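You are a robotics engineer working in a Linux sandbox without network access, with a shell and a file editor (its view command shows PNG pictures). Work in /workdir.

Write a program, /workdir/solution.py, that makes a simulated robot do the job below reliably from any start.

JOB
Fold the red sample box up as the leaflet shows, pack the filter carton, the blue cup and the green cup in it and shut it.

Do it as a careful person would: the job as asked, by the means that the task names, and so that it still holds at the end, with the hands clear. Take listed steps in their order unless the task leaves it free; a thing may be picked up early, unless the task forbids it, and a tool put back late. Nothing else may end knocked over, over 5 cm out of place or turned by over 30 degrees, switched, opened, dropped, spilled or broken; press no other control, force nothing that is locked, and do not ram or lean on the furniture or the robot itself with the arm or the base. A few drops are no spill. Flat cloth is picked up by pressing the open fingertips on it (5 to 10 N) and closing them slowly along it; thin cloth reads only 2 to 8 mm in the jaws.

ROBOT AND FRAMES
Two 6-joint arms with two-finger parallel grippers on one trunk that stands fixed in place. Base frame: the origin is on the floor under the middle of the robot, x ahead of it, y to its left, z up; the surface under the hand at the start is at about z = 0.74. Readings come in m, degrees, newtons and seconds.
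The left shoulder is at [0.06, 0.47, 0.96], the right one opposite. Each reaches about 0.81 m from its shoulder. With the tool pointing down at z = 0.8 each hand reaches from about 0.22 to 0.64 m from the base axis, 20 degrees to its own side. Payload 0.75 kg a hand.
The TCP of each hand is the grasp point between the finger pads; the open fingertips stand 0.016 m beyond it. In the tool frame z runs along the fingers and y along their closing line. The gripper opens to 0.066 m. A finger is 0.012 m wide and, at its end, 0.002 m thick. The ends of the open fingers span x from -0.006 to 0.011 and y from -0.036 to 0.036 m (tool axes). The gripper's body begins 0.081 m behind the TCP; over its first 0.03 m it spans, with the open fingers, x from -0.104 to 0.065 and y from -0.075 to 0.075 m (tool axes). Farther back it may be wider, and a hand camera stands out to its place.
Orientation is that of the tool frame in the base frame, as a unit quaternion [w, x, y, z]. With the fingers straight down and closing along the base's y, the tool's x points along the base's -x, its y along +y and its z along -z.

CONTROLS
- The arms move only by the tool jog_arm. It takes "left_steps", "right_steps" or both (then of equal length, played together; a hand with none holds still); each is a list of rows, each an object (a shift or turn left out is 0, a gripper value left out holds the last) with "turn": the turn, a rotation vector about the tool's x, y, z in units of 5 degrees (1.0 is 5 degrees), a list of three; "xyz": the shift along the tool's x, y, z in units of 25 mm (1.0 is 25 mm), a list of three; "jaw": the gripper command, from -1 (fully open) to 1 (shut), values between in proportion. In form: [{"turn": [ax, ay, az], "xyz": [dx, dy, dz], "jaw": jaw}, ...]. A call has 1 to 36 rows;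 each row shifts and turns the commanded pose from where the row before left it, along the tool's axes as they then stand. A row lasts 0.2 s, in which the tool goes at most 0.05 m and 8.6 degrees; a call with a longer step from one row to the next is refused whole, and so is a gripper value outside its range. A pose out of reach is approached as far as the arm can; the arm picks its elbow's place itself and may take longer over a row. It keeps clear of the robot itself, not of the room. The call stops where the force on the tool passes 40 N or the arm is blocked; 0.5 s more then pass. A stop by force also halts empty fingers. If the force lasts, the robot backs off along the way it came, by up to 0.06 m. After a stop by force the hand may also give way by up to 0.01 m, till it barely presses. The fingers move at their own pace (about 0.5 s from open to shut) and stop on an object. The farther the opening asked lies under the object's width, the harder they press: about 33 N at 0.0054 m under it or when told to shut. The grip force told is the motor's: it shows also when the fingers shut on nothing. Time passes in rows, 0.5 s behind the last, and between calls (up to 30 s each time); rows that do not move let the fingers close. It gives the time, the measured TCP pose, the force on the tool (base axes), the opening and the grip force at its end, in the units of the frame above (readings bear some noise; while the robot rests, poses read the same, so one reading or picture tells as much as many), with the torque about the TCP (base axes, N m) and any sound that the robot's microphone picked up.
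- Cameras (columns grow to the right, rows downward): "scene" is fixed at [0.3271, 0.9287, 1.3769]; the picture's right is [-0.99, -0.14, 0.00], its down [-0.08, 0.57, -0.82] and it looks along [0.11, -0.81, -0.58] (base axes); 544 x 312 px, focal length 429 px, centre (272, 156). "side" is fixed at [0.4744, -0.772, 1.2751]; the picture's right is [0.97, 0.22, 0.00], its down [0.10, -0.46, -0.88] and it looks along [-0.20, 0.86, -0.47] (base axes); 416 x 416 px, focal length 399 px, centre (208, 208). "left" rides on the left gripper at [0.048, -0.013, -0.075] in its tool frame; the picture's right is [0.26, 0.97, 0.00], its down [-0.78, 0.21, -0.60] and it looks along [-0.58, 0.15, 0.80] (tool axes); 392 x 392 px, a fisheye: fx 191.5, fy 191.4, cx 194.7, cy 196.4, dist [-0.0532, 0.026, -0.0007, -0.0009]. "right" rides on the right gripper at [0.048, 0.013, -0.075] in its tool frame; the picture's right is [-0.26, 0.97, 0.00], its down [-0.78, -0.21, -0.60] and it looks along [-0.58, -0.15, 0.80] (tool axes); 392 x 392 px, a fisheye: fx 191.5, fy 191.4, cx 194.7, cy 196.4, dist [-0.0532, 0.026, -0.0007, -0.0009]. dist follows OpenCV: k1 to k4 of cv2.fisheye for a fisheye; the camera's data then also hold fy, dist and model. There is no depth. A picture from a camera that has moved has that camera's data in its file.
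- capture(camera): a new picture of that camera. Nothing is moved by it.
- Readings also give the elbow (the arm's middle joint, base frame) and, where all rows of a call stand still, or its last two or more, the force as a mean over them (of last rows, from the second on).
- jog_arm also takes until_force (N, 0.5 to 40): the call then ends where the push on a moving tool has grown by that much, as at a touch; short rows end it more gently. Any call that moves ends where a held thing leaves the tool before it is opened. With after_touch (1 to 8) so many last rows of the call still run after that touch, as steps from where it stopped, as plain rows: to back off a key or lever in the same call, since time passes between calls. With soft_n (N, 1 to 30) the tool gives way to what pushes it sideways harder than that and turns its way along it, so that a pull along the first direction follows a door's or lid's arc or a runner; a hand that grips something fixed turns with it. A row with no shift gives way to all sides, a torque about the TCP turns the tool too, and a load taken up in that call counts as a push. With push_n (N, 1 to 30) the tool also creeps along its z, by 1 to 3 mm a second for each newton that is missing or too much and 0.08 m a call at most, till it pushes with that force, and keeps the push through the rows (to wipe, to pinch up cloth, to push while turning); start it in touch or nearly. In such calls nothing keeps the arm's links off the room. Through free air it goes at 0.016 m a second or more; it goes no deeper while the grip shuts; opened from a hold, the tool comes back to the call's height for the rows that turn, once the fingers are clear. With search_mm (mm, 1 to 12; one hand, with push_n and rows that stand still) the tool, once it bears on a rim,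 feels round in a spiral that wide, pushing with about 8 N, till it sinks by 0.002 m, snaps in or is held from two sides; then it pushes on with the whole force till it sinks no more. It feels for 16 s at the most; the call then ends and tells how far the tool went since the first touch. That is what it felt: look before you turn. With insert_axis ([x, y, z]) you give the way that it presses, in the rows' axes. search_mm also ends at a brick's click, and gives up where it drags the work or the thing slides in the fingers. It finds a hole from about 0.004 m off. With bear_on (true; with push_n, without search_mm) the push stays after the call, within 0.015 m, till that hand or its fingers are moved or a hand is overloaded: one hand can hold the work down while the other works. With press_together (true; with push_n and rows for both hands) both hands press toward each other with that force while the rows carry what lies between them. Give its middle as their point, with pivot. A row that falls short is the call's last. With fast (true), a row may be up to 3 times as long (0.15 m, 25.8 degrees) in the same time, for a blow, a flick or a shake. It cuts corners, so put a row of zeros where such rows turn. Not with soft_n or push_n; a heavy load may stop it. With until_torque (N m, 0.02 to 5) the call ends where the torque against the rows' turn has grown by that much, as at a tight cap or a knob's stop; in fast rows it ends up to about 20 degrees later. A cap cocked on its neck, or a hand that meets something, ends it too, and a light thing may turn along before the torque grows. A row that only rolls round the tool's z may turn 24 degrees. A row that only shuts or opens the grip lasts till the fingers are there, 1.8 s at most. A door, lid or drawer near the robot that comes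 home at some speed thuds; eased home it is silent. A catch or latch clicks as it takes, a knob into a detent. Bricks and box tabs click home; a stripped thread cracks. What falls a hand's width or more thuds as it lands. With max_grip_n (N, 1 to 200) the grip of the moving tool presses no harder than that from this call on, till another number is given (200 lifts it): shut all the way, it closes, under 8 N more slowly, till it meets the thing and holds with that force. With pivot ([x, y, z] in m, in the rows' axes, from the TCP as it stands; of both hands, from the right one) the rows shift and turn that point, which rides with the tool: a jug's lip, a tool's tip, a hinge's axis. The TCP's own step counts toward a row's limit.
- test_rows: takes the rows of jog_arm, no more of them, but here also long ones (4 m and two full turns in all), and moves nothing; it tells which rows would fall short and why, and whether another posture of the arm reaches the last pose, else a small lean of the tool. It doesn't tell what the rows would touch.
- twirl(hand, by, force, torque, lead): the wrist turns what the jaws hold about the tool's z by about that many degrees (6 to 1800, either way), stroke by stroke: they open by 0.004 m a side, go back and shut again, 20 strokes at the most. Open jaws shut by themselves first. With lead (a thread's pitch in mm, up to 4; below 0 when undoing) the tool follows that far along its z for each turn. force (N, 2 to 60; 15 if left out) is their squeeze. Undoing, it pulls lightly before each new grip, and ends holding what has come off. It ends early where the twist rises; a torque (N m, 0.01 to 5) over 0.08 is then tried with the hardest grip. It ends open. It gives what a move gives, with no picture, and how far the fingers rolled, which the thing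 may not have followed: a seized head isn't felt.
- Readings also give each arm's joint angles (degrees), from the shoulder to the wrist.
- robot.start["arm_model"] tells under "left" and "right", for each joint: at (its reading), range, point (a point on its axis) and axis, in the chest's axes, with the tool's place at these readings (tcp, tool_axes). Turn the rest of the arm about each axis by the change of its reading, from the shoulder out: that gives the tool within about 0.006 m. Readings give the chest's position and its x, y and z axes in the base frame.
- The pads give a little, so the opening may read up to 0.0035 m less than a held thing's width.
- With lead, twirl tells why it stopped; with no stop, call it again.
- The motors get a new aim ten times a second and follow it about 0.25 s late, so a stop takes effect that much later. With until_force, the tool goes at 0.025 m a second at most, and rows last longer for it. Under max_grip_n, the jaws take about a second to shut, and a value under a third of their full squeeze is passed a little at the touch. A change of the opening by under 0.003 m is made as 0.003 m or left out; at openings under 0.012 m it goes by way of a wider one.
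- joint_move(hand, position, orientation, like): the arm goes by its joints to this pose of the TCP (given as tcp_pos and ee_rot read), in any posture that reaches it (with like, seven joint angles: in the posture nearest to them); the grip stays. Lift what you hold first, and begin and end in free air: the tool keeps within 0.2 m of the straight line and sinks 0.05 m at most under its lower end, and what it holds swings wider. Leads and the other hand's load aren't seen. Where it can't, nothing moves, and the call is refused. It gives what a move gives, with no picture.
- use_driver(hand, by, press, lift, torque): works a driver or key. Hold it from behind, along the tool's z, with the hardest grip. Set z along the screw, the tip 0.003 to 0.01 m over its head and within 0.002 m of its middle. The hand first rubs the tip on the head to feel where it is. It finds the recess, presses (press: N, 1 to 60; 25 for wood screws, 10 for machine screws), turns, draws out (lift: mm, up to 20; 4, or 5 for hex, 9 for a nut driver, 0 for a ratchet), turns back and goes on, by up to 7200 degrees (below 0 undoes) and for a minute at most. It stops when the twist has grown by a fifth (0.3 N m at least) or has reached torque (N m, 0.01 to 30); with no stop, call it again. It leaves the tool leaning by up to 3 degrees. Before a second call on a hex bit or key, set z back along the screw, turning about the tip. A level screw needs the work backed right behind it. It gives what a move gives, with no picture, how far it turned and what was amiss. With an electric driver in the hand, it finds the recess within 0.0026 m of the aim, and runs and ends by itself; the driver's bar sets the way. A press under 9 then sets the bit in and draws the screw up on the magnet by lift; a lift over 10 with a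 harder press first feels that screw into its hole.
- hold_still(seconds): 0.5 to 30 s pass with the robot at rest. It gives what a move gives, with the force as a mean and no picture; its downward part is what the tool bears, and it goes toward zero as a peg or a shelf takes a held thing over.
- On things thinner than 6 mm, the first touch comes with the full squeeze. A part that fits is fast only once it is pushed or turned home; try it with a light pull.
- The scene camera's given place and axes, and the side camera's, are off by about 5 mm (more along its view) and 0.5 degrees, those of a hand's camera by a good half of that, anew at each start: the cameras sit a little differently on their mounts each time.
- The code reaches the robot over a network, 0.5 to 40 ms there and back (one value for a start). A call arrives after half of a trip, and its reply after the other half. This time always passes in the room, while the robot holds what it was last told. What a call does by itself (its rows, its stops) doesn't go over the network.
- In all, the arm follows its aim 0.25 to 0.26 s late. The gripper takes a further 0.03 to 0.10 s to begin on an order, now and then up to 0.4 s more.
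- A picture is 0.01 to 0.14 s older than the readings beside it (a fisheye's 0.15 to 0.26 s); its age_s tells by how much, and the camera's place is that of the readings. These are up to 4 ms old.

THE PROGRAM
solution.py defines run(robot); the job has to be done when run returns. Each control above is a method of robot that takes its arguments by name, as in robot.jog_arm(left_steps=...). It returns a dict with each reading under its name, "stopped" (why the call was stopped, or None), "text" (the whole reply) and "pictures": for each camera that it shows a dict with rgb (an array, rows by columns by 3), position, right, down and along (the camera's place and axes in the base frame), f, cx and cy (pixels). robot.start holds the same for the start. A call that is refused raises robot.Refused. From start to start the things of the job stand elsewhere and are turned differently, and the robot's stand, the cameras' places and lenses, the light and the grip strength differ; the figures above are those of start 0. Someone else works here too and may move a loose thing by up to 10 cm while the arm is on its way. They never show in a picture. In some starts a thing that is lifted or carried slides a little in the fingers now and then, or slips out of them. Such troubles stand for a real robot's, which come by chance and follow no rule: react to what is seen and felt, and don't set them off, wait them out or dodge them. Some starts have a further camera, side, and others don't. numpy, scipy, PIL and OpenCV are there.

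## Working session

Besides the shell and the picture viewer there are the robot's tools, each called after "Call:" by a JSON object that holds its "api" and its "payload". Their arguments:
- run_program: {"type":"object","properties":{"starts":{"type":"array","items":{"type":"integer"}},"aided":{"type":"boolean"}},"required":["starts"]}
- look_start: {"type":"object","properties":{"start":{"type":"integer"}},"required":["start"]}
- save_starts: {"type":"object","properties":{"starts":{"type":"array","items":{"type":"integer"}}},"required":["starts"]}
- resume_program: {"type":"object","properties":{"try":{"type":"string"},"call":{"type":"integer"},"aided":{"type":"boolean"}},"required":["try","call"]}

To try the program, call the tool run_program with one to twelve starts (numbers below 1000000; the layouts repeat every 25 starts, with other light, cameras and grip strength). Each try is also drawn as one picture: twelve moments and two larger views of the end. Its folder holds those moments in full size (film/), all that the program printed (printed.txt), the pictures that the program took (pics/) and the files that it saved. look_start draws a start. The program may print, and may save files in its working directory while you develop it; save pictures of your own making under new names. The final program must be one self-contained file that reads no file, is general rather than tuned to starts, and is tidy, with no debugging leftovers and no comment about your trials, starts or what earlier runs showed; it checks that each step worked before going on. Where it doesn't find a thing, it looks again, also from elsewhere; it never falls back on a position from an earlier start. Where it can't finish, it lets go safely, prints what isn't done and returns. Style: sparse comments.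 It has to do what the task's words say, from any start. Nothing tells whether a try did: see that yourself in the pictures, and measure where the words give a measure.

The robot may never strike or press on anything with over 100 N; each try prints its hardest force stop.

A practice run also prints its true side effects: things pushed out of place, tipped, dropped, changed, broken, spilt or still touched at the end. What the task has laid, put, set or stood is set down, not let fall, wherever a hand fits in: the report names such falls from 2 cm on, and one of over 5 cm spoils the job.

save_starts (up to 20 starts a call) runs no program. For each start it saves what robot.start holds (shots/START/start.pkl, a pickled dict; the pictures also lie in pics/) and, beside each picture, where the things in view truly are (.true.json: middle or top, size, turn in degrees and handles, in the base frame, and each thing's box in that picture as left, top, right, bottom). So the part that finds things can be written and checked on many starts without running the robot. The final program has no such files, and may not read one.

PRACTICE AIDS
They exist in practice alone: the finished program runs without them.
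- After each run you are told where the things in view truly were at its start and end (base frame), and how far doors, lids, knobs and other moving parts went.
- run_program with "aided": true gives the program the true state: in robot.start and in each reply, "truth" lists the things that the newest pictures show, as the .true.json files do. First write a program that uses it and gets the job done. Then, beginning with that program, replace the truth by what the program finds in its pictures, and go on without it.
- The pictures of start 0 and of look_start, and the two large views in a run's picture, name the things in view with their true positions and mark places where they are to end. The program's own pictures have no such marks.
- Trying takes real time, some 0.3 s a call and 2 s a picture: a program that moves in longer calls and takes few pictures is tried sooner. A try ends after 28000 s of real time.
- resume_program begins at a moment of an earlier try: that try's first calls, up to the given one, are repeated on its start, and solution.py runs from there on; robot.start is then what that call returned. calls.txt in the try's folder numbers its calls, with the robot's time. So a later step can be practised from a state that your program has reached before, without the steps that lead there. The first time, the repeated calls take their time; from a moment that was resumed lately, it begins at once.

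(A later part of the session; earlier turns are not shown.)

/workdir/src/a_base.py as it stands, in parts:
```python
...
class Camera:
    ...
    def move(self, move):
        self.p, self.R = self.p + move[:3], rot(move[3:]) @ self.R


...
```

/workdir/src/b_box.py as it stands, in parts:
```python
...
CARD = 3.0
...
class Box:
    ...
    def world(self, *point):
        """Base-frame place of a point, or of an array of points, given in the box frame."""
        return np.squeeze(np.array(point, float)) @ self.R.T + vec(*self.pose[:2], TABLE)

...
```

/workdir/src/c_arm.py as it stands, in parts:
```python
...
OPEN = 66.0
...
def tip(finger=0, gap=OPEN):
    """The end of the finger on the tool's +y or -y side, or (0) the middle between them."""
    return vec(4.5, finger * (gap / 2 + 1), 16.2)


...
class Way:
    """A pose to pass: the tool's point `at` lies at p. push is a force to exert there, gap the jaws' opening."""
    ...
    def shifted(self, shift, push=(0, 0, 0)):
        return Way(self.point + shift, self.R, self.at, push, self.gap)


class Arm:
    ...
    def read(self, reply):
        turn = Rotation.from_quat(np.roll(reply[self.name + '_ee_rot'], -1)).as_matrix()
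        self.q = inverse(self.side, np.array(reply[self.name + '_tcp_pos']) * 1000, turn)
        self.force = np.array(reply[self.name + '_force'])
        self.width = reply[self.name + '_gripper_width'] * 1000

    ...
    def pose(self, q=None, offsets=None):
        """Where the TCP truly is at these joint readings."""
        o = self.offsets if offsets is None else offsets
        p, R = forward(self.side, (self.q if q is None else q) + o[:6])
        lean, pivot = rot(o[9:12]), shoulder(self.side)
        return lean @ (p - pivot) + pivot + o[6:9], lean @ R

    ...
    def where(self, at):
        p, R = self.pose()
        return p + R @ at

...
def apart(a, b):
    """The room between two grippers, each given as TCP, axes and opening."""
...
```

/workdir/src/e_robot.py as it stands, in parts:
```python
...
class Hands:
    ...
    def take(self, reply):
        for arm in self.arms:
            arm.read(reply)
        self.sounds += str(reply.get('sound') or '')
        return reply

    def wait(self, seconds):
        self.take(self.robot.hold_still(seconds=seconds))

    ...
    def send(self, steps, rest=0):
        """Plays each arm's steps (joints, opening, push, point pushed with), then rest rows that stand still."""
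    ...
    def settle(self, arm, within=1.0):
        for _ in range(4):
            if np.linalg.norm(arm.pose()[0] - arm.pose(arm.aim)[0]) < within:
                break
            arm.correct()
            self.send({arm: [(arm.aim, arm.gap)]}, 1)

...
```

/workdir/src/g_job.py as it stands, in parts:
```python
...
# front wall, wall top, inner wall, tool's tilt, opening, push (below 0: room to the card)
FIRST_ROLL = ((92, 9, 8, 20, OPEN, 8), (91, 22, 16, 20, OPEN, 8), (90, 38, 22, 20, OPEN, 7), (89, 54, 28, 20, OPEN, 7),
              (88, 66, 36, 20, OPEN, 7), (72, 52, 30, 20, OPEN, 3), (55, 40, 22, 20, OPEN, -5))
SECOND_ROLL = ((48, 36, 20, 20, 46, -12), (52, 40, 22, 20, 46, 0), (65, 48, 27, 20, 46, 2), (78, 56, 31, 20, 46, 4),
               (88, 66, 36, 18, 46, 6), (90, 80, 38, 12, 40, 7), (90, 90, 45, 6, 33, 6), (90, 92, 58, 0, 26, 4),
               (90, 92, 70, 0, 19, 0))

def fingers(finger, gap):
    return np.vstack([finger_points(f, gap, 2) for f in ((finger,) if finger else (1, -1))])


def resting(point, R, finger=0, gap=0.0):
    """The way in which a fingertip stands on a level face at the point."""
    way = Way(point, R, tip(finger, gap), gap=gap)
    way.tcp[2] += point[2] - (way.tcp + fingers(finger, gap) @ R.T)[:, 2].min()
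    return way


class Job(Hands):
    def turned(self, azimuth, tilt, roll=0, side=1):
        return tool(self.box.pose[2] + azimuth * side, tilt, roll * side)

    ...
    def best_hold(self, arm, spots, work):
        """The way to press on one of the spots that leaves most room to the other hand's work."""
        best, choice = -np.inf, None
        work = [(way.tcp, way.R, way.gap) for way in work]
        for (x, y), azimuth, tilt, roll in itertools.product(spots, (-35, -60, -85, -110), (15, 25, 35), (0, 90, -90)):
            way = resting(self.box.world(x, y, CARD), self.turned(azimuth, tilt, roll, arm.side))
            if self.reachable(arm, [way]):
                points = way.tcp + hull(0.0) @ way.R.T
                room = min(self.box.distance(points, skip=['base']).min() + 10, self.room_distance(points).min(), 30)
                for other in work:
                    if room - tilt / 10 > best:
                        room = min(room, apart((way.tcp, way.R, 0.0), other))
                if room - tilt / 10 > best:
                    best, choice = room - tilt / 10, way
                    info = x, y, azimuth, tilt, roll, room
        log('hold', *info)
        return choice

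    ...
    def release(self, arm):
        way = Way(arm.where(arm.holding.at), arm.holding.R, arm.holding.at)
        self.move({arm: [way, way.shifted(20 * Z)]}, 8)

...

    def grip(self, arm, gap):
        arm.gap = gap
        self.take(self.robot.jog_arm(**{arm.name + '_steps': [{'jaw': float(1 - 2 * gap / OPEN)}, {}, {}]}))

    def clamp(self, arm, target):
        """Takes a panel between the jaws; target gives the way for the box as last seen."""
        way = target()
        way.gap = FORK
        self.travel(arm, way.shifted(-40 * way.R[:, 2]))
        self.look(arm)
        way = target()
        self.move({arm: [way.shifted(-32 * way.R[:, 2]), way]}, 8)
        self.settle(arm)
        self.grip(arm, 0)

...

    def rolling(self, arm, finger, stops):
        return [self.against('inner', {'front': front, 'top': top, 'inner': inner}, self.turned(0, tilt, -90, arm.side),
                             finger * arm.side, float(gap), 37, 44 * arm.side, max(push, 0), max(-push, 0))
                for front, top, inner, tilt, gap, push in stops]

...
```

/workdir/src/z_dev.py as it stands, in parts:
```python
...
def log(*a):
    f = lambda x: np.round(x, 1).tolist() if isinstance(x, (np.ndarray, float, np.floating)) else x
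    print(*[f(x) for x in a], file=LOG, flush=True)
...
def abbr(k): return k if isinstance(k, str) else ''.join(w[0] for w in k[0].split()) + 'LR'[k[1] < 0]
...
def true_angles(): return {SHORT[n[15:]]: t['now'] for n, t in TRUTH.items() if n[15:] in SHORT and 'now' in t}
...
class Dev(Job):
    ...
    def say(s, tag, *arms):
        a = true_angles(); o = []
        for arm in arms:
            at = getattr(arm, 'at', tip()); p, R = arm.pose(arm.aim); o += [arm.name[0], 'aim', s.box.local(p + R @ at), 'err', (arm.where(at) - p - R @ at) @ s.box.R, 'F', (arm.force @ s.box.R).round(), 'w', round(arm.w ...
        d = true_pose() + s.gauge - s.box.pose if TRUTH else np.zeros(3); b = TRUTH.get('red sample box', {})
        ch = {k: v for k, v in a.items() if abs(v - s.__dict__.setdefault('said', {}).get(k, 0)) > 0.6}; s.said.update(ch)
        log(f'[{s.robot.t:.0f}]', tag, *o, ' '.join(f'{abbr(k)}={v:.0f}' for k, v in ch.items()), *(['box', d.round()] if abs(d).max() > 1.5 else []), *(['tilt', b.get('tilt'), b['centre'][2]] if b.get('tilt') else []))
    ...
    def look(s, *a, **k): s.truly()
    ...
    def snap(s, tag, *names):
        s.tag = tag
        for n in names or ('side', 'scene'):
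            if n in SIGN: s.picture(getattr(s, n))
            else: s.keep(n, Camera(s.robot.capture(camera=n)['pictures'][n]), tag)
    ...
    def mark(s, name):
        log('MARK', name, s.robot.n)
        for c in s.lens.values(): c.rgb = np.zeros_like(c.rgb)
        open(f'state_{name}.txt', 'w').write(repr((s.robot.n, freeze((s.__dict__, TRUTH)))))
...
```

```bash
cd /workdir; W=400 ./L | grep .
```

```text
[489] squeeze l aim [-45.2, 43.5, 16.1] err [-1.3, -2.1, 16.4] F [-15.0, 6.0, 11.0] w 9.7 top=50 inner=123 front=90 sR=87 sL=87
[499] above r aim [-60.0, -45.0, 60.8] err [-0.9, 0.2, 0.3] F [-0.0, -10.0, 3.0] w 0.0 top=58 inner=121 back=-0 box [2.0, -1.0, 0.0] tilt 1 0.7
[502] 24 r aim [-60.0, -45.0, 55.8] err [0.4, 2.5, 1.3] F [0.0, -4.0, 30.0] w 0.0 l aim [-60.1, 40.7, 32.3] err [1.5, 3.0, 3.2] F [-2.0, 1.0, -7.0] w 7.9  box [5.0, 2.0, 1.0] tilt 2 0.7
[505] 5 l aim [-60.1, 40.7, 32.3] err [1.3, 3.3, 3.1] F [-3.0, 2.0, -8.0] w 8.3 top=59 inner=120 box [5.0, 3.0, 1.0] tilt 2 0.7
 14.9
[508] 8 l aim [-60.1, 40.7, 32.3] err [1.1, 3.3, 2.9] F [-3.0, 3.0, -9.0] w 7.9  box [5.0, 3.0, 1.0] tilt 1 0.7
 32.7
STOP stopped in row 1 (right hand): the force on the tool passed its limit at 40 N (the readings are from after the stop); the commanded pose is now the me
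[510] 11 l aim [-60.1, 40.7, 32.3] err [1.9, 3.9, 3.9] F [-1.0, 1.0, -0.0] w 12.2 top=50 inner=116 front=90 box [5.0, 3.0, 3.0]
 7.0
[512] 14 l aim [-60.1, 40.7, 32.3] err [1.9, 4.0, 3.8] F [-1.0, 1.0, -0.0] w 12.2 top=50 inner=117 box [5.0, 3.0, 3.0]
 6.2
[516] 17 l aim [-60.1, 40.7, 32.3] err [1.8, 4.3, 4.1] F [-7.0, 3.0, 1.0] w 15.8 top=47 inner=112 box [6.0, 4.0, 4.0]
 3.4
[519] 22 l aim [-60.1, 40.7, 32.3] err [3.1, 4.1, 4.3] F [12.0, -6.0, -1.0] w 22.0 top=44 inner=104 front=88 sR=87 sL=87 box [6.0, 4.0, 4.0]
 0.5
[522] 30 l aim [-60.1, 40.7, 32.3] err [4.0, 4.0, 4.4] F [10.0, -5.0, 1.0] w 29.9 top=42 inner=98 front=87 box [7.0, 4.0, 4.0]
21, 1.203] chest position: [0.0, -0.0001, 0.9599] chest axes: [[1.0, 0.0, 0.0], [0.0, 1.0, 0.0], [0.0, 0.0, 1.0]] stops so far: 1, the hardest at 40 N 0.5
['stopped', 'text', 'time_s', 'left_tcp_pos', 'left_ee_rot', 'left_force', 'left_mean force', 'left_moment', 'left_gripper_width', 'left_gripper_force', 'left_joint angles', 'left_elbow', 'right_tcp_pos', 'right_ee_rot', 'right_force', 'right_mean force', 'right_moment', 'right_gripper_width', 'right_gripper_force', 'right_joint angles', 'right_elbow', 'chest position', 'chest axes', 'stops so far
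[524] off  box [7.0, 4.0, 4.0]
[526] open top=37 inner=86 front=83 sR=86 sL=86 box [7.0, 4.0, 4.0]
END 274 525.9 real 30
```

```bash
cd /workdir; python3 - <<'E'
s=open('src/g_job.py').read()
s=s.replace("def rolling(self, arm, finger, stops):","def rolling(self, arm, finger, reach, stops):").replace("finger * arm.side, float(gap), 37, 44","finger * arm.side, float(gap), reach, 44")
s=s.replace("""FIRST_ROLL = ((92, 9, 8, 20, OPEN, 8), (91, 22, 16, 20, OPEN, 8), (90, 38, 22, 20, OPEN, 7), (89, 54, 28, 20, OPEN, 7),
              (88, 66, 36, 20, OPEN, 7), (72, 52, 30, 20, OPEN, 3), (55, 40, 22, 20, OPEN, -5))""","""FIRST_ROLL = ((90, 4, 4, 20, OPEN, 5), (93, 12, 9, 20, OPEN, 12), (93, 28, 10, 20, OPEN, 12), (91, 48, 10, 20, OPEN, 10),
              (89, 68, 10, 20, OPEN, 9), (88, 85, 12, 20, OPEN, 9), (72, 68, 8, 20, OPEN, 3), (55, 50, 4, 20, OPEN, -5))""")
open('src/g_job.py','w').write(s)
E
cat > x5.py <<'E'
class Test(Dev):
    def test(s, stage):
        arm, other = s.left, s.right; sd = arm.side; s.look()
        s.move({arm: [s.rolling(arm, 1, r, [(70, 0, 0, 20, OPEN, p)])[0] for r, p in ((37, 0), (37, -22), (24, -22))]}); s.say('again', arm)
        for i, w in enumerate(s.rolling(arm, 1, 24, FIRST_ROLL)):
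            s.move({arm: [w], other: [other.holding.shifted(0, -20*Z - 0.7*w.push*(1,1,0))]}, 5); s.say(i, arm)
        s.move({arm: [w.shifted(30*Z)]}); s.say('left'); s.look(); s.mark('first')
        ways = s.rolling(arm, -1, 39, SECOND_ROLL)
        s.move({arm: [ways[0].shifted(22*Z), ways[0]]})
        for i, w in enumerate(ways[1:]):
            s.move({arm: [w]}, 4); s.say(i, arm)
        s.mark('rolled')
        s.grip(arm, 0); s.say('squeeze', arm)
        for i in range(3): s.wait(2); s.say('squeeze', arm); log(s.robot.last['left_gripper_force'])
        s.snap('end', 'side', 'left')
        s.grip(arm, OPEN); s.say('open'); s.snap('open', 'side', 'left')
E
./mk x5.py 029 raised
```

```text
runs/029_start2 MARK raised 224
```

Call:
{"api": "resume_program", "payload": {"try": "029_start2", "call": 224, "aided": true}}

```text
start 2: the program ran to its end; ended at 468 s after 8 calls; force stops 1, the hardest at 40 N; side effects: sample box is still touched; sample box inner is still touched; picture: runs/034_start2/film.png
truly, at the start (base frame, m): red sample box middle [0.388, -0.023, 0.741], turned -85.0 degrees; filter carton middle [0.5, 0.246, 0.755], turned 0.0 degrees; red sample box inside top [0.39, -0.023, 0.743], turned -85.0 degrees; blue cup middle [0.348, -0.228, 0.756], turned -110.0 degrees; green cup middle [0.498, -0.216, 0.754], turned 70.0 degrees; red sample box right side middle [0.399, -0.139, 0.741], turned to 0.0 degrees (shut 90.0, open 0.0); red sample box left side middle [0.378, 0.093, 0.741], turned to 0.0 degrees (shut 90.0, open 0.0); red sample box right back ear middle [0.486, -0.131, 0.741], turned to 0.0 degrees (shut 90.0, open 0.0); red sample box left front ear middle [0.289, 0.085, 0.741], turned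 to -0.0 degrees (shut 90.0, open 0.0); red sample box right front ear middle [0.309, -0.146, 0.741], turned to -0.0 degrees (shut 90.0, open 0.0); red sample box front wall middle [0.3, -0.031, 0.741], turned to -0.0 degrees (shut 90.0, open 0.0); red sample box left back ear middle [0.466, 0.1, 0.741], turned to 0.0 degrees (shut 90.0, open 0.0); red sample box wall top middle [0.272, -0.033, 0.741], turned to -0.0 degrees (shut 90.0, open 0.0); red sample box right lid wing middle [0.572, -0.112, 0.741], turned to 0.0 degrees (shut 90.0, open 0.0); red sample box inner wall middle [0.245, -0.035, 0.741], turned to -0.0 degrees (shut 90.0, open 0.0); red sample box back wall middle [0.477, -0.015, 0.741], turned to -0.0 degrees (shut 90.0, open 0.0)
truly, at the end (base frame, m): red sample box middle [0.401, -0.053, 0.741], turned -122.0 degrees; filter carton middle [0.5, 0.246, 0.755], turned 0.0 degrees; red sample box inside top [0.403, -0.054, 0.743], turned -122.0 degrees; blue cup middle [0.328, -0.451, 0.756], turned -134.0 degrees; red sample box right back ear middle [0.414, -0.151, 0.775], turned to 85.2 degrees (shut 90.0, open 0.0); red sample box inner wall middle [0.364, -0.03, 0.819], turned to -1.3 degrees (shut 90.0, open 0.0); red sample box right side middle [0.347, -0.139, 0.764], turned to 66.8 degrees (shut 90.0, open 0.0); red sample box back wall middle [0.476, -0.101, 0.741], turned to 0.1 degrees (shut 90.0, open 0.0); red sample box wall top middle [0.358, -0.026, 0.792], turned to 2.6 degrees (shut 90.0, open 0.0); red sample box right front ear middle [0.324, -0.103, 0.772], turned to 138.2 degrees (shut 90.0, open 0.0); red sample box left front ear middle [0.412, 0.038, 0.772], turned to 137.9 degrees (shut 90.0, open 0.0); red sample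 box front wall middle [0.352, -0.023, 0.765], turned to 103.9 degrees (shut 90.0, open 0.0); red sample box left side middle [0.455, 0.032, 0.764], turned to 66.7 degrees (shut 90.0, open 0.0); red sample box left back ear middle [0.495, -0.023, 0.775], turned to 84.9 degrees (shut 90.0, open 0.0); red sample box lid middle [0.547, -0.145, 0.742], turned to -0.0 degrees (shut 90.0, open 0.0); red sample box right lid wing middle [0.494, -0.236, 0.742], turned to 0.7 degrees (shut 90.0, open 0.0)
truly, parts that move: red sample box right side turns from 90 (shut) to 0 (open) degrees: 0 at the start, 0 to 77.9 on the way, 66.8 at the end; red sample box left side turns from 90 (shut) to 0 (open) degrees: 0 at the start, 0 to 79.4 on the way, 66.7 at the end; red sample box right back ear turns from 90 (shut) to 0 (open) degrees: 0 at the start, 0 to 85.3 on the way, 85.2 at the end; red sample box left front ear turns from 90 (shut) to 0 (open) degrees: -0 at the start, -0 to 148.1 on the way, 137.9 at the end; red sample box right front ear turns from 90 (shut) to 0 (open) degrees: -0 at the start, -0 to 150.5 on the way, 138.2 at the end; red sample box front wall turns from 90 (shut) to 0 (open) degrees: -0 at the start, -0 to 104.9 on the way, 103.9 at the end; red sample box left back ear turns from 90 (shut) to 0 (open) degrees: 0 at the start, 0 to 84.9 on the way, 84.9 at the end; red sample box wall top turns from 90 (shut) to 0 (open) degrees: -0 at the start, -0 to 11.4 on the way, 2.6 at the end
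```

```bash
cd /workdir; ./L | sed -E 's/ box \[[^]]*\]//'
```

```text
[461] again l aim [-114.2, 44.0, 67.5] err [2.2, -1.4, 3.0] F [-8.0, 3.0, 4.0] w 65.9 inner=2 feR=86 top=2 feL=86 front=56
[464] 0 l aim [-62.7, 44.0, 80.8] err [2.2, 2.6, 3.3] F [-17.0, 6.0, 1.0] w 65.9 inner=3 feR=91 top=4 feL=91 front=91
[465] 1 l aim [-52.2, 44.0, 79.3] err [3.1, 2.7, 2.4] F [-20.0, 5.0, 3.0] w 65.9 inner=9 feR=109 top=11 feL=111 front=94 sL=79
[466] 2 l aim [-44.2, 44.0, 75.2] err [-1.4, 2.8, 5.9] F [-26.0, 10.0, 15.0] w 65.9 sR=77 inner=5 feR=132 feL=125 front=97 sL=75
[467] 3 l aim [-39.0, 44.0, 68.4] err [-0.9, 3.0, 12.2] F [-29.0, 12.0, 24.0] w 65.9 sR=70 inner=-3 feR=150 top=4 feL=148 front=105 sL=69
STOP stopped in row 2 (left hand): the force on the tool passed its limit at 40 N (the readings are from after the stop); the commanded pose is now the mea
File "solution.py", line 1013, in test File "solution.py", line 976, in move File "solution.py", line 613, in move File "solution.py", line 597, in send
END 232 467.9 real 7
```

```bash
cd /workdir
python3 - <<'E'
s=open('src/g_job.py').read()
a=s.index("FIRST_ROLL = "); b=s.index("SECOND_ROLL = ")
s=s[:a]+"""FIRST_ROLL = ((92, 9, 8, 20, OPEN, 8), (91, 22, 12, 20, OPEN, 8), (90, 42, 14, 20, OPEN, 7), (89, 62, 16, 20, OPEN, 7),
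              (88, 82, 20, 20, OPEN, 7), (72, 66, 16, 20, OPEN, 3), (55, 50, 12, 20, OPEN, -5))
"""+s[b:]
open('src/g_job.py','w').write(s)
E
sed -i 's/((37, 0), (37, -22), (24, -22))/((37, 0), (37, -22), (40, -22))/; s/s.rolling(arm, 1, 24, /s.rolling(arm, 1, 40, /' x5.py; ./mk x5.py 029 raised
```

```text
runs/029_start2 MARK raised 224
```

Call:
{"api": "resume_program", "payload": {"try": "029_start2", "call": 224, "aided": true}}

```text
start 2: the program ran to its end; ended at 508 s after 31 calls; force stops 0; side effects: sample box inner is still touched; picture: runs/035_start2/film.png
truly, at the start (base frame, m): red sample box middle [0.388, -0.023, 0.741], turned -85.0 degrees; filter carton middle [0.5, 0.246, 0.755], turned 0.0 degrees; red sample box inside top [0.39, -0.023, 0.743], turned -85.0 degrees; blue cup middle [0.348, -0.228, 0.756], turned -110.0 degrees; green cup middle [0.498, -0.216, 0.754], turned 70.0 degrees; red sample box right side middle [0.399, -0.139, 0.741], turned to 0.0 degrees (shut 90.0, open 0.0); red sample box left side middle [0.378, 0.093, 0.741], turned to 0.0 degrees (shut 90.0, open 0.0); red sample box right back ear middle [0.486, -0.131, 0.741], turned to 0.0 degrees (shut 90.0, open 0.0); red sample box left front ear middle [0.289, 0.085, 0.741], turned to -0.0 degrees (shut 90.0, open 0.0); red sample box right front ear middle [0.309, -0.146, 0.741], turned to -0.0 degrees (shut 90.0, open 0.0); red sample box front wall middle [0.3, -0.031, 0.741], turned to -0.0 degrees (shut 90.0, open 0.0); red sample box left back ear middle [0.466, 0.1, 0.741], turned to 0.0 degrees (shut 90.0, open 0.0); red sample box wall top middle [0.272, -0.033, 0.741], turned to -0.0 degrees (shut 90.0, open 0.0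); red sample box right lid wing middle [0.572, -0.112, 0.741], turned to 0.0 degrees (shut 90.0, open 0.0); red sample box inner wall middle [0.245, -0.035, 0.741], turned to -0.0 degrees (shut 90.0, open 0.0); red sample box back wall middle [0.477, -0.015, 0.741], turned to -0.0 degrees (shut 90.0, open 0.0)
truly, at the end (base frame, m): red sample box middle [0.41, -0.056, 0.741], turned -121.0 degrees; filter carton middle [0.5, 0.246, 0.755], turned 0.0 degrees; red sample box inside top [0.412, -0.057, 0.743], turned -121.0 degrees; blue cup middle [0.328, -0.451, 0.756], turned -134.0 degrees; red sample box front wall middle [0.355, -0.023, 0.766], turned to 87.7 degrees (shut 90.0, open 0.0); red sample box right back ear middle [0.431, -0.145, 0.768], turned to 85.1 degrees (shut 90.0, open 0.0); red sample box wall top middle [0.356, -0.024, 0.793], turned to 43.1 degrees (shut 90.0, open 0.0); red sample box inner wall middle [0.371, -0.033, 0.778], turned to 97.6 degrees (shut 90.0, open 0.0); red sample box right side middle [0.363, -0.136, 0.766], turned to 85.9 degrees (shut 90.0, open 0.0); red sample box left side middle [0.458, 0.024, 0.766], turned to 85.9 degrees (shut 90.0, open 0.0); red sample box back wall middle [0.487, -0.102, 0.741], turned to -0.0 degrees (shut 90.0, open 0.0); red sample box left back ear middle [0.498, -0.032, 0.768], turned to 84.8 degrees (shut 90.0, open 0.0); red sample box lid middle [0.558, -0.144, 0.742], turned to 0.1 degrees (shut 90.0, open 0.0); red sample box right lid wing middle [0.507, -0.236, 0.742], turned to 0.6 degrees (shut 90.0, open 0.0); red sample box left lid wing middle [0.615, -0.056, 0.742], turned to 0.4 degrees (shut 90.0, open 0.0); red sample box lid flap middle [0.626, -0.185, 0.742],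 turned to 0.1 degrees (shut 90.0, open 0.0)
truly, parts that move: red sample box right side turns from 90 (shut) to 0 (open) degrees: 0 at the start, 0 to 87.8 on the way, 85.9 at the end; red sample box left side turns from 90 (shut) to 0 (open) degrees: 0 at the start, 0 to 87.8 on the way, 85.9 at the end; red sample box right back ear turns from 90 (shut) to 0 (open) degrees: 0 at the start, 0 to 85.3 on the way, 85.1 at the end; red sample box left front ear turns from 90 (shut) to 0 (open) degrees: -0 at the start, -0 to 111.5 on the way, 90 at the end; red sample box right front ear turns from 90 (shut) to 0 (open) degrees: -0 at the start, -0 to 109 on the way, 89.3 at the end; red sample box front wall turns from 90 (shut) to 0 (open) degrees: -0 at the start, -0 to 93.9 on the way, 87.7 at the end; red sample box left back ear turns from 90 (shut) to 0 (open) degrees: 0 at the start, 0 to 84.9 on the way, 84.8 at the end; red sample box wall top turns from 90 (shut) to 0 (open) degrees: -0 at the start, -0 to 58.7 on the way, 43.1 at the end
```

```bash
cd /workdir; ./L | sed -E 's/ box \[[^]]*\]//'
```

```text
[461] again l aim [-119.7, 44.0, 82.6] err [1.1, 0.6, 1.1] F [13.0, -9.0, -4.0] w 65.9 inner=2 feR=86 top=2 feL=86 front=56
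[465] 0 l aim [-50.4, 44.0, 95.1] err [2.7, 6.3, 1.3] F [-18.0, 6.0, 0.0] w 65.9 inner=8 feR=103 top=9 feL=105 front=93 sL=79
[466] 1 l aim [-39.7, 44.0, 90.2] err [-0.5, 6.4, 3.6] F [-26.0, 9.0, 9.0] w 65.9 inner=10 feR=109 top=13 feL=112 front=94
[467] 2 l aim [-27.9, 44.0, 79.0] err [2.8, 7.2, 1.0] F [-14.0, 6.0, 5.0] w 65.9 inner=12 feR=99 top=40 feL=98 front=92
[468] 3 l aim [-21.1, 44.0, 64.2] err [4.8, 6.9, 1.4] F [-14.0, 7.0, 7.0] w 65.9 sR=81 inner=20 feR=105 top=53 feL=105 front=92 sL=81
[470] 4 l aim [-20.2, 44.0, 46.7] err [4.1, 7.0, 7.9] F [-3.0, 3.0, 19.0] w 65.9 inner=55 feR=103 top=37 feL=103
[472] 5 l aim [-39.6, 44.0, 71.3] err [4.4, 7.0, 0.1] F [16.0, -7.0, -3.0] w 65.9 sR=78 inner=41 feR=86 top=41 feL=86 front=75 sL=80
[474] 6 l aim [-79.0, 44.0, 86.5] err [2.3, 1.1, 2.1] F [16.0, -9.0, -4.0] w 65.9 inner=27 top=26 front=57
[475] left inner=26 top=25 front=51
MARK first 233
[479] 0 l aim [-80.3, 44.0, 82.8] err [1.6, 0.1, 3.4] F [-12.0, 6.0, 2.0] w 46.1 inner=27 top=26 front=58
[481] 1 l aim [-53.9, 44.0, 78.1] err [1.9, 0.0, 3.4] F [-11.0, 6.0, 3.0] w 46.1 inner=33 top=33 front=71
[483] 2 l aim [-32.9, 44.0, 65.6] err [1.1, -0.2, 2.3] F [-11.0, 5.0, 5.0] w 46.1 inner=41 feR=89 top=41 feL=88 front=82
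[485] 3 l aim [-21.7, 44.0, 48.5] err [1.0, -0.2, 4.4] F [-13.0, 6.0, 11.0] w 46.1 sR=83 inner=54 feR=102 top=42 feL=98 front=92 sL=82
[486] 4 l aim [-22.8, 44.0, 35.3] err [-1.7, -1.2, -1.0] F [-11.0, 5.0, 7.0] w 40.0 sR=84 inner=84 feR=93 top=41 feL=93 front=91 sL=84
STOP stopped in row 2 (left hand): the held thing left the tool; the commanded pose is now the measured one
[488] 5 l aim [-28.9, 44.0, 24.7] err [-1.3, -2.1, 0.5] F [-18.0, 8.0, 6.0] w 33.5 sR=85 inner=99 feR=90 top=42 feL=90 front=89 sL=85
STOP stopped in row 2 (left hand): the held thing left the tool; the commanded pose is now the measured one
STOP stopped in row 2 (left hand): the held thing left the tool; the commanded pose is now the measured one
[494] 6 l aim [-36.6, 44.0, 17.9] err [0.1, -1.3, 1.9] F [-18.0, 8.0, 2.0] w 25.2 sR=86 inner=111 top=44 front=89 sL=86
STOP stopped in row 2 (left hand): the held thing left the tool; the commanded pose is now the measured one
[497] 7 l aim [-43.7, 44.0, 14.2] err [3.7, 0.0, 5.4] F [20.0, -9.0, -6.0] w 18.0 sR=87 inner=121 top=43 front=90 sL=87
MARK rolled 246
[498] squeeze l aim [-43.7, 44.0, 14.2] err [3.4, 0.3, 5.2] F [11.0, -5.0, -1.0] w 7.9 inner=122 back=-0 top=57
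[501] squeeze l aim [-43.7, 44.0, 14.2] err [3.5, 0.5, 5.6] F [11.0, -6.0, 1.0] w 7.9 inner=121 top=58
29.4
[504] squeeze l aim [-43.7, 44.0, 14.2] err [3.5, 0.6, 6.2] F [10.0, -5.0, -0.0] w 7.9  tilt 1 0.7
29.5
[506] squeeze l aim [-43.7, 44.0, 14.2] err [3.4, 0.5, 6.4] F [12.0, -6.0, 1.0] w 7.9  tilt 1 0.7
29.5
[508] open sR=86 inner=98 top=43 front=88 sL=86
END 255 507.6 real 37
```

```bash
cd /workdir; python3 - <<'E'
s=open('src/g_job.py').read()
a=s.index("FIRST_ROLL = "); b=s.index("def fingers")
s=s[:a]+"""FIRST_ROLL = ((92, 9, 8, 20, OPEN, 8), (90, 22, 12, 20, OPEN, 8), (84, 42, 14, 20, OPEN, 5), (79, 62, 16, 20, OPEN, 5),
              (76, 82, 18, 20, OPEN, 5), (66, 66, 16, 20, OPEN, 2), (53, 50, 12, 20, OPEN, -5))
SECOND_ROLL = ((48, 40, 14, 20, 50, -12), (52, 46, 14, 20, 50, 0), (62, 60, 16, 20, 50, 2), (72, 72, 18, 20, 50, 3),
               (80, 82, 22, 18, 50, 4), (85, 88, 30, 12, 46, 5), (87, 92, 42, 6, 37, 5), (88, 92, 58, 0, 28, 4),
               (90, 92, 70, 0, 19, 0))


"""+s[b:]
open('src/g_job.py','w').write(s)
E
./mk x5.py 029 raised
```

```text
runs/029_start2 MARK raised 224
```

Call:
{"api": "resume_program", "payload": {"try": "029_start2", "call": 224, "aided": true}}

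```text
start 2: the program ran to its end; ended at 497 s after 27 calls; force stops 1, the hardest at 40 N; side effects: sample box is still touched; sample box inner is still touched; picture: runs/036_start2/film.png
truly, at the start (base frame, m): red sample box middle [0.388, -0.023, 0.741], turned -85.0 degrees; filter carton middle [0.5, 0.246, 0.755], turned 0.0 degrees; red sample box inside top [0.39, -0.023, 0.743], turned -85.0 degrees; blue cup middle [0.348, -0.228, 0.756], turned -110.0 degrees; green cup middle [0.498, -0.216, 0.754], turned 70.0 degrees; red sample box right side middle [0.399, -0.139, 0.741], turned to 0.0 degrees (shut 90.0, open 0.0); red sample box left side middle [0.378, 0.093, 0.741], turned to 0.0 degrees (shut 90.0, open 0.0); red sample box right back ear middle [0.486, -0.131, 0.741], turned to 0.0 degrees (shut 90.0, open 0.0); red sample box left front ear middle [0.289, 0.085, 0.741], turned to -0.0 degrees (shut 90.0, open 0.0); red sample box right front ear middle [0.309, -0.146, 0.741], turned to -0.0 degrees (shut 90.0, open 0.0); red sample box front wall middle [0.3, -0.031, 0.741], turned to -0.0 degrees (shut 90.0, open 0.0); red sample box left back ear middle [0.466, 0.1, 0.741], turned to 0.0 degrees (shut 90.0, open 0.0); red sample box wall top middle [0.272, -0.033, 0.741], turned to -0.0 degrees (shut 90.0, open 0.0); red sample box right lid wing middle [0.572, -0.112, 0.741], turned to 0.0 degrees (shut 90.0, open 0.0); red sample box inner wall middle [0.245, -0.035, 0.741], turned to -0.0 degrees (shut 90.0, open 0.0); red sample box back wall middle [0.477, -0.015, 0.741], turned to -0.0 degrees (shut 90.0, open 0.0)
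truly, at the end (base frame, m): red sample box middle [0.401, -0.053, 0.741], turned -121.0 degrees; filter carton middle [0.5, 0.246, 0.755], turned 0.0 degrees; red sample box inside top [0.403, -0.054, 0.743], turned -121.0 degrees; blue cup middle [0.328, -0.451, 0.756], turned -134.0 degrees; red sample box right back ear middle [0.421, -0.142, 0.768], turned to 85.2 degrees (shut 90.0, open 0.0); red sample box wall top middle [0.343, -0.018, 0.793], turned to 33.6 degrees (shut 90.0, open 0.0); red sample box inner wall middle [0.362, -0.03, 0.784], turned to 93.8 degrees (shut 90.0, open 0.0); red sample box front wall middle [0.344, -0.019, 0.766], turned to 83.9 degrees (shut 90.0, open 0.0); red sample box right side middle [0.353, -0.133, 0.766], turned to 86.7 degrees (shut 90.0, open 0.0); red sample box back wall middle [0.477, -0.099, 0.741], turned to 0.0 degrees (shut 90.0, open 0.0); red sample box left side middle [0.449, 0.026, 0.766], turned to 86.7 degrees (shut 90.0, open 0.0); red sample box left back ear middle [0.489, -0.03, 0.768], turned to 84.8 degrees (shut 90.0, open 0.0); red sample box lid middle [0.549, -0.142, 0.742], turned to 0.0 degrees (shut 90.0, open 0.0); red sample box right lid wing middle [0.497, -0.234, 0.742], turned to 0.6 degrees (shut 90.0, open 0.0); red sample box left lid wing middle [0.606, -0.054, 0.742], turned to 0.4 degrees (shut 90.0, open 0.0); red sample box lid flap middle [0.616, -0.183, 0.742], turned to 0.1 degrees (shut 90.0, open 0.0)
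truly, parts that move: red sample box right side turns from 90 (shut) to 0 (open) degrees: 0 at the start, 0 to 87.6 on the way, 86.7 at the end; red sample box left side turns from 90 (shut) to 0 (open) degrees: 0 at the start, 0 to 87.6 on the way, 86.7 at the end; red sample box right back ear turns from 90 (shut) to 0 (open) degrees: 0 at the start, 0 to 85.3 on the way, 85.2 at the end; red sample box left front ear turns from 90 (shut) to 0 (open) degrees: -0 at the start, -0 to 109.8 on the way, 90 at the end; red sample box right front ear turns from 90 (shut) to 0 (open) degrees: -0 at the start, -0 to 107.6 on the way, 88.9 at the end; red sample box front wall turns from 90 (shut) to 0 (open) degrees: -0 at the start, -0 to 93.8 on the way, 83.9 at the end; red sample box left back ear turns from 90 (shut) to 0 (open) degrees: 0 at the start, 0 to 84.9 on the way, 84.8 at the end; red sample box wall top turns from 90 (shut) to 0 (open) degrees: -0 at the start, -0 to 55.2 on the way, 33.6 at the end
```

```bash
cd /workdir; ./L | sed -E 's/ l aim \[[^]]*\]//; s/\.0//g' | cut -c1-130
```

```text
[461] again err [0.8, 0.4, 0.9] F [13, -9, -4] w 65.9 inner=2 feR=86 top=2 feL=86 front=56
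[465] 0 err [2.7, 6.3, 1.6] F [-18, 6, 1] w 65.9 inner=8 feR=103 top=9 feL=105 front=93 sL=79
[466] 1 err [0.2, 6.5, 3.7] F [-25, 9, 8] w 65.9 inner=10 feR=108 top=13 feL=110 front=94
[467] 2 err [0.8, 6.7, 4.6] F [-19, 9, 9] w 65.9 inner=14 feR=88 top=34 feL=88 front=85
[468] 3 err [6.8, 6.6, 5.8] F [-11, 6, 7] w 65.9 sR=79 inner=20 feR=98 top=37 feL=98 front=92
[469] 4 err [6.8, 6.4, 3.7] F [-9, 6, 7] w 65.5 sR=80 inner=53 feR=92 top=37 feL=92 front=88 sL=80
[470] 5 err [6, 6.6, 3.1] F [16, -7, -3] w 65.9 sR=79 inner=41 feR=86 top=30 feL=87 front=77
[473] 6 err [1.7, 1, 1.5] F [15, -9, -3] w 65.9 inner=26 top=19 front=60
[474] left inner=24 top=17 front=50
MARK first 233
[478] 0 err [1.1, 0.3, 4] F [-11, 5, 2] w 49 inner=26 top=19 front=62
[480] 1 err [1.7, 0.1, 4.3] F [-11, 5, 3] w 49 inner=34 top=24 front=74
[481] 2 err [1.9, 0.5, 4.5] F [-10, 4, 5] w 49.3 inner=44 feR=88 top=32 feL=88 front=84
[483] 3 err [2.5, 0.4, 6] F [-14, 7, 9] w 49 sR=80 inner=58 feR=98 feL=96 front=91
[485] 4 err [2.7, -1.3, 7.9] F [-10, 5, 12] w 45.4 sR=82 inner=85 feR=94 top=24 feL=93 sL=81
[486] 5 err [3.5, -1.4, 12.6] F [-16, 7, 18] w 37.4 inner=94 feR=92 top=25 feL=92 front=91 sL=82
[487] 6 err [3.9, -1.9, 15.9] F [-16, 7, 19] w 32 sR=83 inner=105 feR=91 feL=91 sL=83
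[488] 7 err [3.8, -2, 20] F [-3, 2, 27] w 26.6 sR=84 inner=110 top=27 sL=84
MARK rolled 242
[489] squeeze err [1.9, -2.1, 19.5] F [-9, 4, 28] w 22.3 sR=85 inner=113 top=31 sL=85
STOP stopped (left hand): the force on the tool passed its limit at 40 N (the readings are from after the stop); the commanded pos
[491] squeeze err [-0.4, -2.3, 19.6] F [8, -4, 3] w 16.9 sR=86 inner=117 feR=90 top=38 feL=90 front=90 sL=86 box [2, 0, 0]
24.2
[493] squeeze err [-1, -2, 19.5] F [-3, 1, 1] w 9.7 sR=87 inner=124 top=49 sL=87 box [4, -2, 0]
24.7
[496] squeeze err [-1, -2, 19.5] F [-2, 1, -0] w 7.9 inner=123 top=55 front=91 box [4, -2, -1]
33.2
[497] open inner=94 feR=89 top=34 front=84 box [3, -1, 0]
END 251 497.4 real 35
```

```bash
cd /workdir
python3 - <<'E'
s=open('src/g_job.py').read()
a=s.index("    def grip(self"); b=s.index("    def clamp")
s=s[:a]+'''    def grip(self, arm, gap, force=200):
        arm.gap = gap
        rows = [{'jaw': float(1 - 2 * gap / OPEN)}, {}, {}]
        self.take(self.robot.jog_arm(**{arm.name + '_steps': rows}, max_grip_n=force))

'''+s[b:]
open('src/g_job.py','w').write(s)
E
cat > x7.py <<'E'
class Test(Dev):
    def test(s, stage):
        arm, other = s.left, s.right; sd = arm.side; s.look()
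        def say(t, *a): s.say(t, *a); log('   grip', s.robot.last['left_gripper_force'], {abbr(k): v for k, v in true_angles().items() if k in ('top', 'inner', 'front', ('side', 1), ('side', -1))})
        s.grip(arm, 0, 9); s.wait(2); say('squeeze', arm)
        def here(arm, at): return Way(arm.where(at), arm.pose(arm.aim)[1], at)
        w = here(arm, tip(0, 0)); s.move({arm: [w.shifted(0, -4*Z)]}); s.release(other); s.look()
        s.items = {}
        p = resting(s.box.world(-60, -45, 57), s.turned(-90, 30, 0, -1))
        s.move({other: [other.holding.shifted(65*Z), p.shifted(10*Z), p]}); s.settle(other); say('above', other)
        s.move({other: [p.shifted(-5*Z, -18*Z)]}); s.wait(1); say(18, other, arm)
        s.move({arm: [w.shifted(0, -15*Z)]}); s.wait(1); say('both', other, arm)
        for f in (6, 4, 9, 14):
            s.grip(arm, 0, f); s.wait(1); say(f, arm)
        s.snap('pressed', 'side', 'left'); s.move({other: [p.shifted(15*Z)]}); s.say('off')
        s.grip(arm, OPEN); s.say('open'); s.snap('open', 'side', 'left')
E
./mk x7.py 035 rolled
```

```text
runs/035_start2 MARK rolled 246
```

Call:
{"api": "resume_program", "payload": {"try": "035_start2", "call": 246, "aided": true}}

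```text
start 2: the program ran to its end; ended at 533 s after 27 calls; force stops 0; side effects: sample box roll is still touched; picture: runs/037_start2/film.png
truly, at the start (base frame, m): red sample box middle [0.388, -0.023, 0.741], turned -85.0 degrees; filter carton middle [0.5, 0.246, 0.755], turned 0.0 degrees; red sample box inside top [0.39, -0.023, 0.743], turned -85.0 degrees; blue cup middle [0.348, -0.228, 0.756], turned -110.0 degrees; green cup middle [0.498, -0.216, 0.754], turned 70.0 degrees; red sample box right side middle [0.399, -0.139, 0.741], turned to 0.0 degrees (shut 90.0, open 0.0); red sample box left side middle [0.378, 0.093, 0.741], turned to 0.0 degrees (shut 90.0, open 0.0); red sample box right back ear middle [0.486, -0.131, 0.741], turned to 0.0 degrees (shut 90.0, open 0.0); red sample box left front ear middle [0.289, 0.085, 0.741], turned to -0.0 degrees (shut 90.0, open 0.0); red sample box right front ear middle [0.309, -0.146, 0.741], turned to -0.0 degrees (shut 90.0, open 0.0); red sample box front wall middle [0.3, -0.031, 0.741], turned to -0.0 degrees (shut 90.0, open 0.0); red sample box left back ear middle [0.466, 0.1, 0.741], turned to 0.0 degrees (shut 90.0, open 0.0); red sample box wall top middle [0.272, -0.033, 0.741], turned to -0.0 degrees (shut 90.0, open 0.0); red sample box right lid wing middle [0.572, -0.112, 0.741], turned to 0.0 degrees (shut 90.0, open 0.0); red sample box inner wall middle [0.245, -0.035, 0.741], turned to -0.0 degrees (shut 90.0, open 0.0); red sample box back wall middle [0.477, -0.015, 0.741], turned to -0.0 degrees (shut 90.0, open 0.0)
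truly, at the end (base frame, m): red sample box middle [0.408, -0.051, 0.741], turned -120.0 degrees; filter carton middle [0.5, 0.246, 0.755], turned 0.0 degrees; red sample box inside top [0.409, -0.052, 0.743], turned -120.0 degrees; red sample box left front ear middle [0.387, 0.038, 0.771], turned to 86.5 degrees (shut 90.0, open 0.0); red sample box front wall middle [0.34, -0.012, 0.762], turned to 54.2 degrees (shut 90.0, open 0.0); red sample box inner wall middle [0.347, -0.016, 0.796], turned to 72.6 degrees (shut 90.0, open 0.0); red sample box wall top middle [0.327, -0.005, 0.785], turned to 33.0 degrees (shut 90.0, open 0.0); red sample box left side middle [0.455, 0.032, 0.766], turned to 80.1 degrees (shut 90.0, open 0.0); red sample box right front ear middle [0.32, -0.079, 0.771], turned to 85.9 degrees (shut 90.0, open 0.0); red sample box right side middle [0.36, -0.135, 0.766], turned to 78.5 degrees (shut 90.0, open 0.0); red sample box left back ear middle [0.497, -0.023, 0.77], turned to 84.7 degrees (shut 90.0, open 0.0); red sample box right back ear middle [0.428, -0.143, 0.771], turned to 85.1 degrees (shut 90.0, open 0.0); red sample box back wall middle [0.485, -0.095, 0.742], turned to 0.0 degrees (shut 90.0, open 0.0); red sample box lid middle [0.557, -0.137, 0.741], turned to -0.0 degrees (shut 90.0, open 0.0); red sample box left lid wing middle [0.612, -0.047, 0.742], turned to 0.3 degrees (shut 90.0, open 0.0); red sample box right lid wing middle [0.508, -0.229, 0.742], turned to 0.7 degrees (shut 90.0, open 0.0)
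truly, parts that move: red sample box right side turns from 90 (shut) to 0 (open) degrees: 0 at the start, 0 to 87.9 on the way, 78.5 at the end; red sample box left side turns from 90 (shut) to 0 (open) degrees: 0 at the start, 0 to 87.9 on the way, 80.1 at the end; red sample box right back ear turns from 90 (shut) to 0 (open) degrees: 0 at the start, 0 to 85.3 on the way, 85.1 at the end; red sample box left front ear turns from 90 (shut) to 0 (open) degrees: -0 at the start, -0 to 111.5 on the way, 86.5 at the end; red sample box right front ear turns from 90 (shut) to 0 (open) degrees: -0 at the start, -0 to 109 on the way, 85.9 at the end; red sample box front wall turns from 90 (shut) to 0 (open) degrees: -0 at the start, -0 to 93.9 on the way, 54.2 at the end; red sample box left back ear turns from 90 (shut) to 0 (open) degrees: 0 at the start, 0 to 84.9 on the way, 84.7 at the end; red sample box wall top turns from 90 (shut) to 0 (open) degrees: -0 at the start, -0 to 60.1 on the way, 33 at the end
```

```bash
cd /workdir; ./L | sed -E 's/ aim \[[^]]*\]//g; s/\.0//g' | cut -c1-150
```

```text
[501] squeeze l err [3.9, 0.1, 6] F [8, -5, 0] w 14 inner=122 top=47 box [2, 0, 0]
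   grip 6.1 {'inner': 122.3, 'front': 90.5, 'top': 47.2, 'sR': 87.5, 'sL': 87.5}
[513] above r err [2, 6, 11] F [1, 4, 4] w 0 top=50 tilt 1 0.7
   grip 5.4 {'inner': 122, 'front': 90.5, 'top': 50.1, 'sR': 87.7, 'sL': 87.7}
[516] 18 r err [-1.6, -1.9, -1.6] F [-0, -0, 9] w 0 l err [3, 2.1, -1] F [8, -4, -0] w 11.2 inner=122 top=54 box [3, 0, 1]
   grip 5.5 {'inner': 121.5, 'front': 90.5, 'top': 53.5, 'sR': 87.7, 'sL': 87.8}
[520] both r err [-1.4, -1.9, -1.7] F [-0, -1, 8] w 0 l err [2.1, 2, -1.9] F [3, -2, 11] w 8.6 inner=120 top=60 sR=88 sL=88 box [4, 0, 1]
   grip 9.6 {'inner': 119.8, 'front': 90.5, 'top': 59.6, 'sR': 87.9, 'sL': 87.9}
[522] 6 l err [2.1, 2, -1.9] F [-3, 1, 10] w 8.3  box [4, 0, 1]
   grip 23.1 {'inner': 119.6, 'front': 90.5, 'top': 59.9, 'sR': 87.9, 'sL': 87.9}
[525] 4 l err [2.1, 2, -1.9] F [-2, 1, 10] w 8.3 back=-0 box [4, 0, 1]
   grip 23.2 {'inner': 119.5, 'front': 90.5, 'top': 59.9, 'sR': 87.9, 'sL': 87.9}
[527] 9 l err [2.1, 2, -1.9] F [-3, 1, 10] w 8.3  box [4, 0, 1]
   grip 23.1 {'inner': 119.5, 'front': 90.5, 'top': 60, 'sR': 87.9, 'sL': 87.9}
[530] 14 l err [2.1, 2, -1.9] F [-1, 1, 11] w 8.3  box [4, 0, 1]
   grip 22.8 {'inner': 119.4, 'front': 90.5, 'top': 60, 'sR': 87.9, 'sL': 87.9}
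[532] off  box [4, 0, 1]
[533] open inner=73 front=54 top=33 sR=78 sL=80 feR=86 box [-1, 4, 1]
END 273 533.1 real 31
```

```bash
cd /workdir; python3 - <<'E'
s=open('src/g_job.py').read()
s=s.replace("for (x, y), azimuth, tilt, roll in itertools.product(spots, (-35, -60, -85, -110), (15, 25, 35), (0, 90, -90)):","for spot, azimuth, tilt, roll in itertools.product(spots, (-35, -60, -85, -110), (15, 25, 35), (0, 90, -90)):")
s=s.replace("resting(self.box.world(x, y, CARD), self.turned(azimuth, tilt, roll, arm.side))","resting(self.box.world(*spot), self.turned(azimuth, tilt, roll, arm.side))").replace("info = x, y, azimuth","info = *spot, azimuth")
open('src/g_job.py','w').write(s)
E
cat > x7.py <<'E'
class Test(Dev):
    def test(s, stage):
        arm, other = s.left, s.right; sd = arm.side; s.look()
        def say(t, *a): s.say(t, *a); log('   grip', s.robot.last['left_gripper_force'], {abbr(k): v for k, v in true_angles().items() if k in ('top', 'inner', 'front', ('side', 1), ('side', -1))})
        s.grip(arm, 14); s.wait(1); say('squeeze', arm)
        def here(arm, at): return Way(arm.where(at), arm.pose(arm.aim)[1], at, gap=arm.gap)
        w = here(arm, tip(0, 0)); s.move({arm: [w.shifted(0, -3*Z)]}); s.release(other); s.look()
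        s.items = {}
        p = resting(s.box.world(-60, -45, 56), s.turned(-90, 35, -90, -1)); log(apart((p.tcp, p.R, 0.), (*arm.pose(), 14.)))
        s.move({other: [other.holding.shifted(65*Z - s.box.R @ Y * 30), p.shifted(15*Z - s.box.R @ Y * 20), p.shifted(3*Z)]}); s.settle(other); say('above', other)
        s.move({other: [p.shifted(-2*Z, -20*Z)]}); s.wait(1); say(20, other, arm)
        s.grip(arm, 0, 7); say('close', other, arm)
        for i in range(3): s.wait(1); say(i, other, arm)
        s.move({arm: [here(arm, tip(0, 0)).shifted(0, -15*Z)]}); s.wait(1); say('both', other, arm)
        s.snap('pressed', 'side', 'left'); s.move({other: [p.shifted(15*Z)]}); s.say('off')
        s.grip(arm, OPEN); s.say('open'); s.snap('open', 'side', 'left')
E
./mk x7.py 035 rolled
```

```text
runs/035_start2 MARK rolled 246
```

Call:
{"api": "resume_program", "payload": {"try": "035_start2", "call": 246, "aided": true}}

```text
start 2: the program ran to its end; ended at 525 s after 23 calls; force stops 0; side effects: sample box is still touched; sample box inner is still touched; picture: runs/038_start2/film.png
truly, at the start (base frame, m): red sample box middle [0.388, -0.023, 0.741], turned -85.0 degrees; filter carton middle [0.5, 0.246, 0.755], turned 0.0 degrees; red sample box inside top [0.39, -0.023, 0.743], turned -85.0 degrees; blue cup middle [0.348, -0.228, 0.756], turned -110.0 degrees; green cup middle [0.498, -0.216, 0.754], turned 70.0 degrees; red sample box right side middle [0.399, -0.139, 0.741], turned to 0.0 degrees (shut 90.0, open 0.0); red sample box left side middle [0.378, 0.093, 0.741], turned to 0.0 degrees (shut 90.0, open 0.0); red sample box right back ear middle [0.486, -0.131, 0.741], turned to 0.0 degrees (shut 90.0, open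 0.0); red sample box left front ear middle [0.289, 0.085, 0.741], turned to -0.0 degrees (shut 90.0, open 0.0); red sample box right front ear middle [0.309, -0.146, 0.741], turned to -0.0 degrees (shut 90.0, open 0.0); red sample box front wall middle [0.3, -0.031, 0.741], turned to -0.0 degrees (shut 90.0, open 0.0); red sample box left back ear middle [0.466, 0.1, 0.741], turned to 0.0 degrees (shut 90.0, open 0.0); red sample box wall top middle [0.272, -0.033, 0.741], turned to -0.0 degrees (shut 90.0, open 0.0); red sample box right lid wing middle [0.572, -0.112, 0.741], turned to 0.0 degrees (shut 90.0, open 0.0); red sample box inner wall middle [0.245, -0.035, 0.741], turned to -0.0 degrees (shut 90.0, open 0.0); red sample box back wall middle [0.477, -0.015, 0.741], turned to -0.0 degrees (shut 90.0, open 0.0)
truly, at the end (base frame, m): red sample box middle [0.421, -0.066, 0.741], turned -121.0 degrees; filter carton middle [0.5, 0.246, 0.755], turned 0.0 degrees; red sample box inside top [0.423, -0.066, 0.743], turned -121.0 degrees; red sample box front wall middle [0.366, -0.032, 0.766], turned to 89.4 degrees (shut 90.0, open 0.0); red sample box inner wall middle [0.375, -0.038, 0.77], turned to 110.0 degrees (shut 90.0, open 0.0); red sample box wall top middle [0.368, -0.034, 0.792], turned to 58.9 degrees (shut 90.0, open 0.0); red sample box left side middle [0.469, 0.014, 0.766], turned to 87.8 degrees (shut 90.0, open 0.0); red sample box right side middle [0.373, -0.145, 0.766], turned to 87.8 degrees (shut 90.0, open 0.0); red sample box left back ear middle [0.509, -0.043, 0.767], turned to 84.6 degrees (shut 90.0, open 0.0); red sample box back wall middle [0.497, -0.111, 0.742], turned to 0.1 degrees (shut 90.0, open 0.0); red sample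 box lid middle [0.569, -0.155, 0.742], turned to -0.1 degrees (shut 90.0, open 0.0); red sample box left lid wing middle [0.625, -0.066, 0.742], turned to 0.4 degrees (shut 90.0, open 0.0); red sample box right lid wing middle [0.517, -0.246, 0.742], turned to 0.6 degrees (shut 90.0, open 0.0); red sample box lid flap middle [0.636, -0.195, 0.742], turned to 0.1 degrees (shut 90.0, open 0.0)
truly, parts that move: red sample box right side turns from 90 (shut) to 0 (open) degrees: 0 at the start, 0 to 88.3 on the way, 87.8 at the end; red sample box left side turns from 90 (shut) to 0 (open) degrees: 0 at the start, 0 to 88.3 on the way, 87.8 at the end; red sample box right back ear turns from 90 (shut) to 0 (open) degrees: 0 at the start, 0 to 85.2 on the way, 85 at the end; red sample box left front ear turns from 90 (shut) to 0 (open) degrees: -0 at the start, -0 to -0 on the way, -0 at the end; red sample box right front ear turns from 90 (shut) to 0 (open) degrees: -0 at the start, -0 to -0 on the way, -0 at the end; red sample box front wall turns from 90 (shut) to 0 (open) degrees: -0 at the start, -0 to 90.5 on the way, 89.4 at the end; red sample box left back ear turns from 90 (shut) to 0 (open) degrees: 0 at the start, 0 to 84.8 on the way, 84.6 at the end; red sample box wall top turns from 90 (shut) to 0 (open) degrees: -0 at the start, -0 to 68.6 on the way, 58.9 at the end
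```

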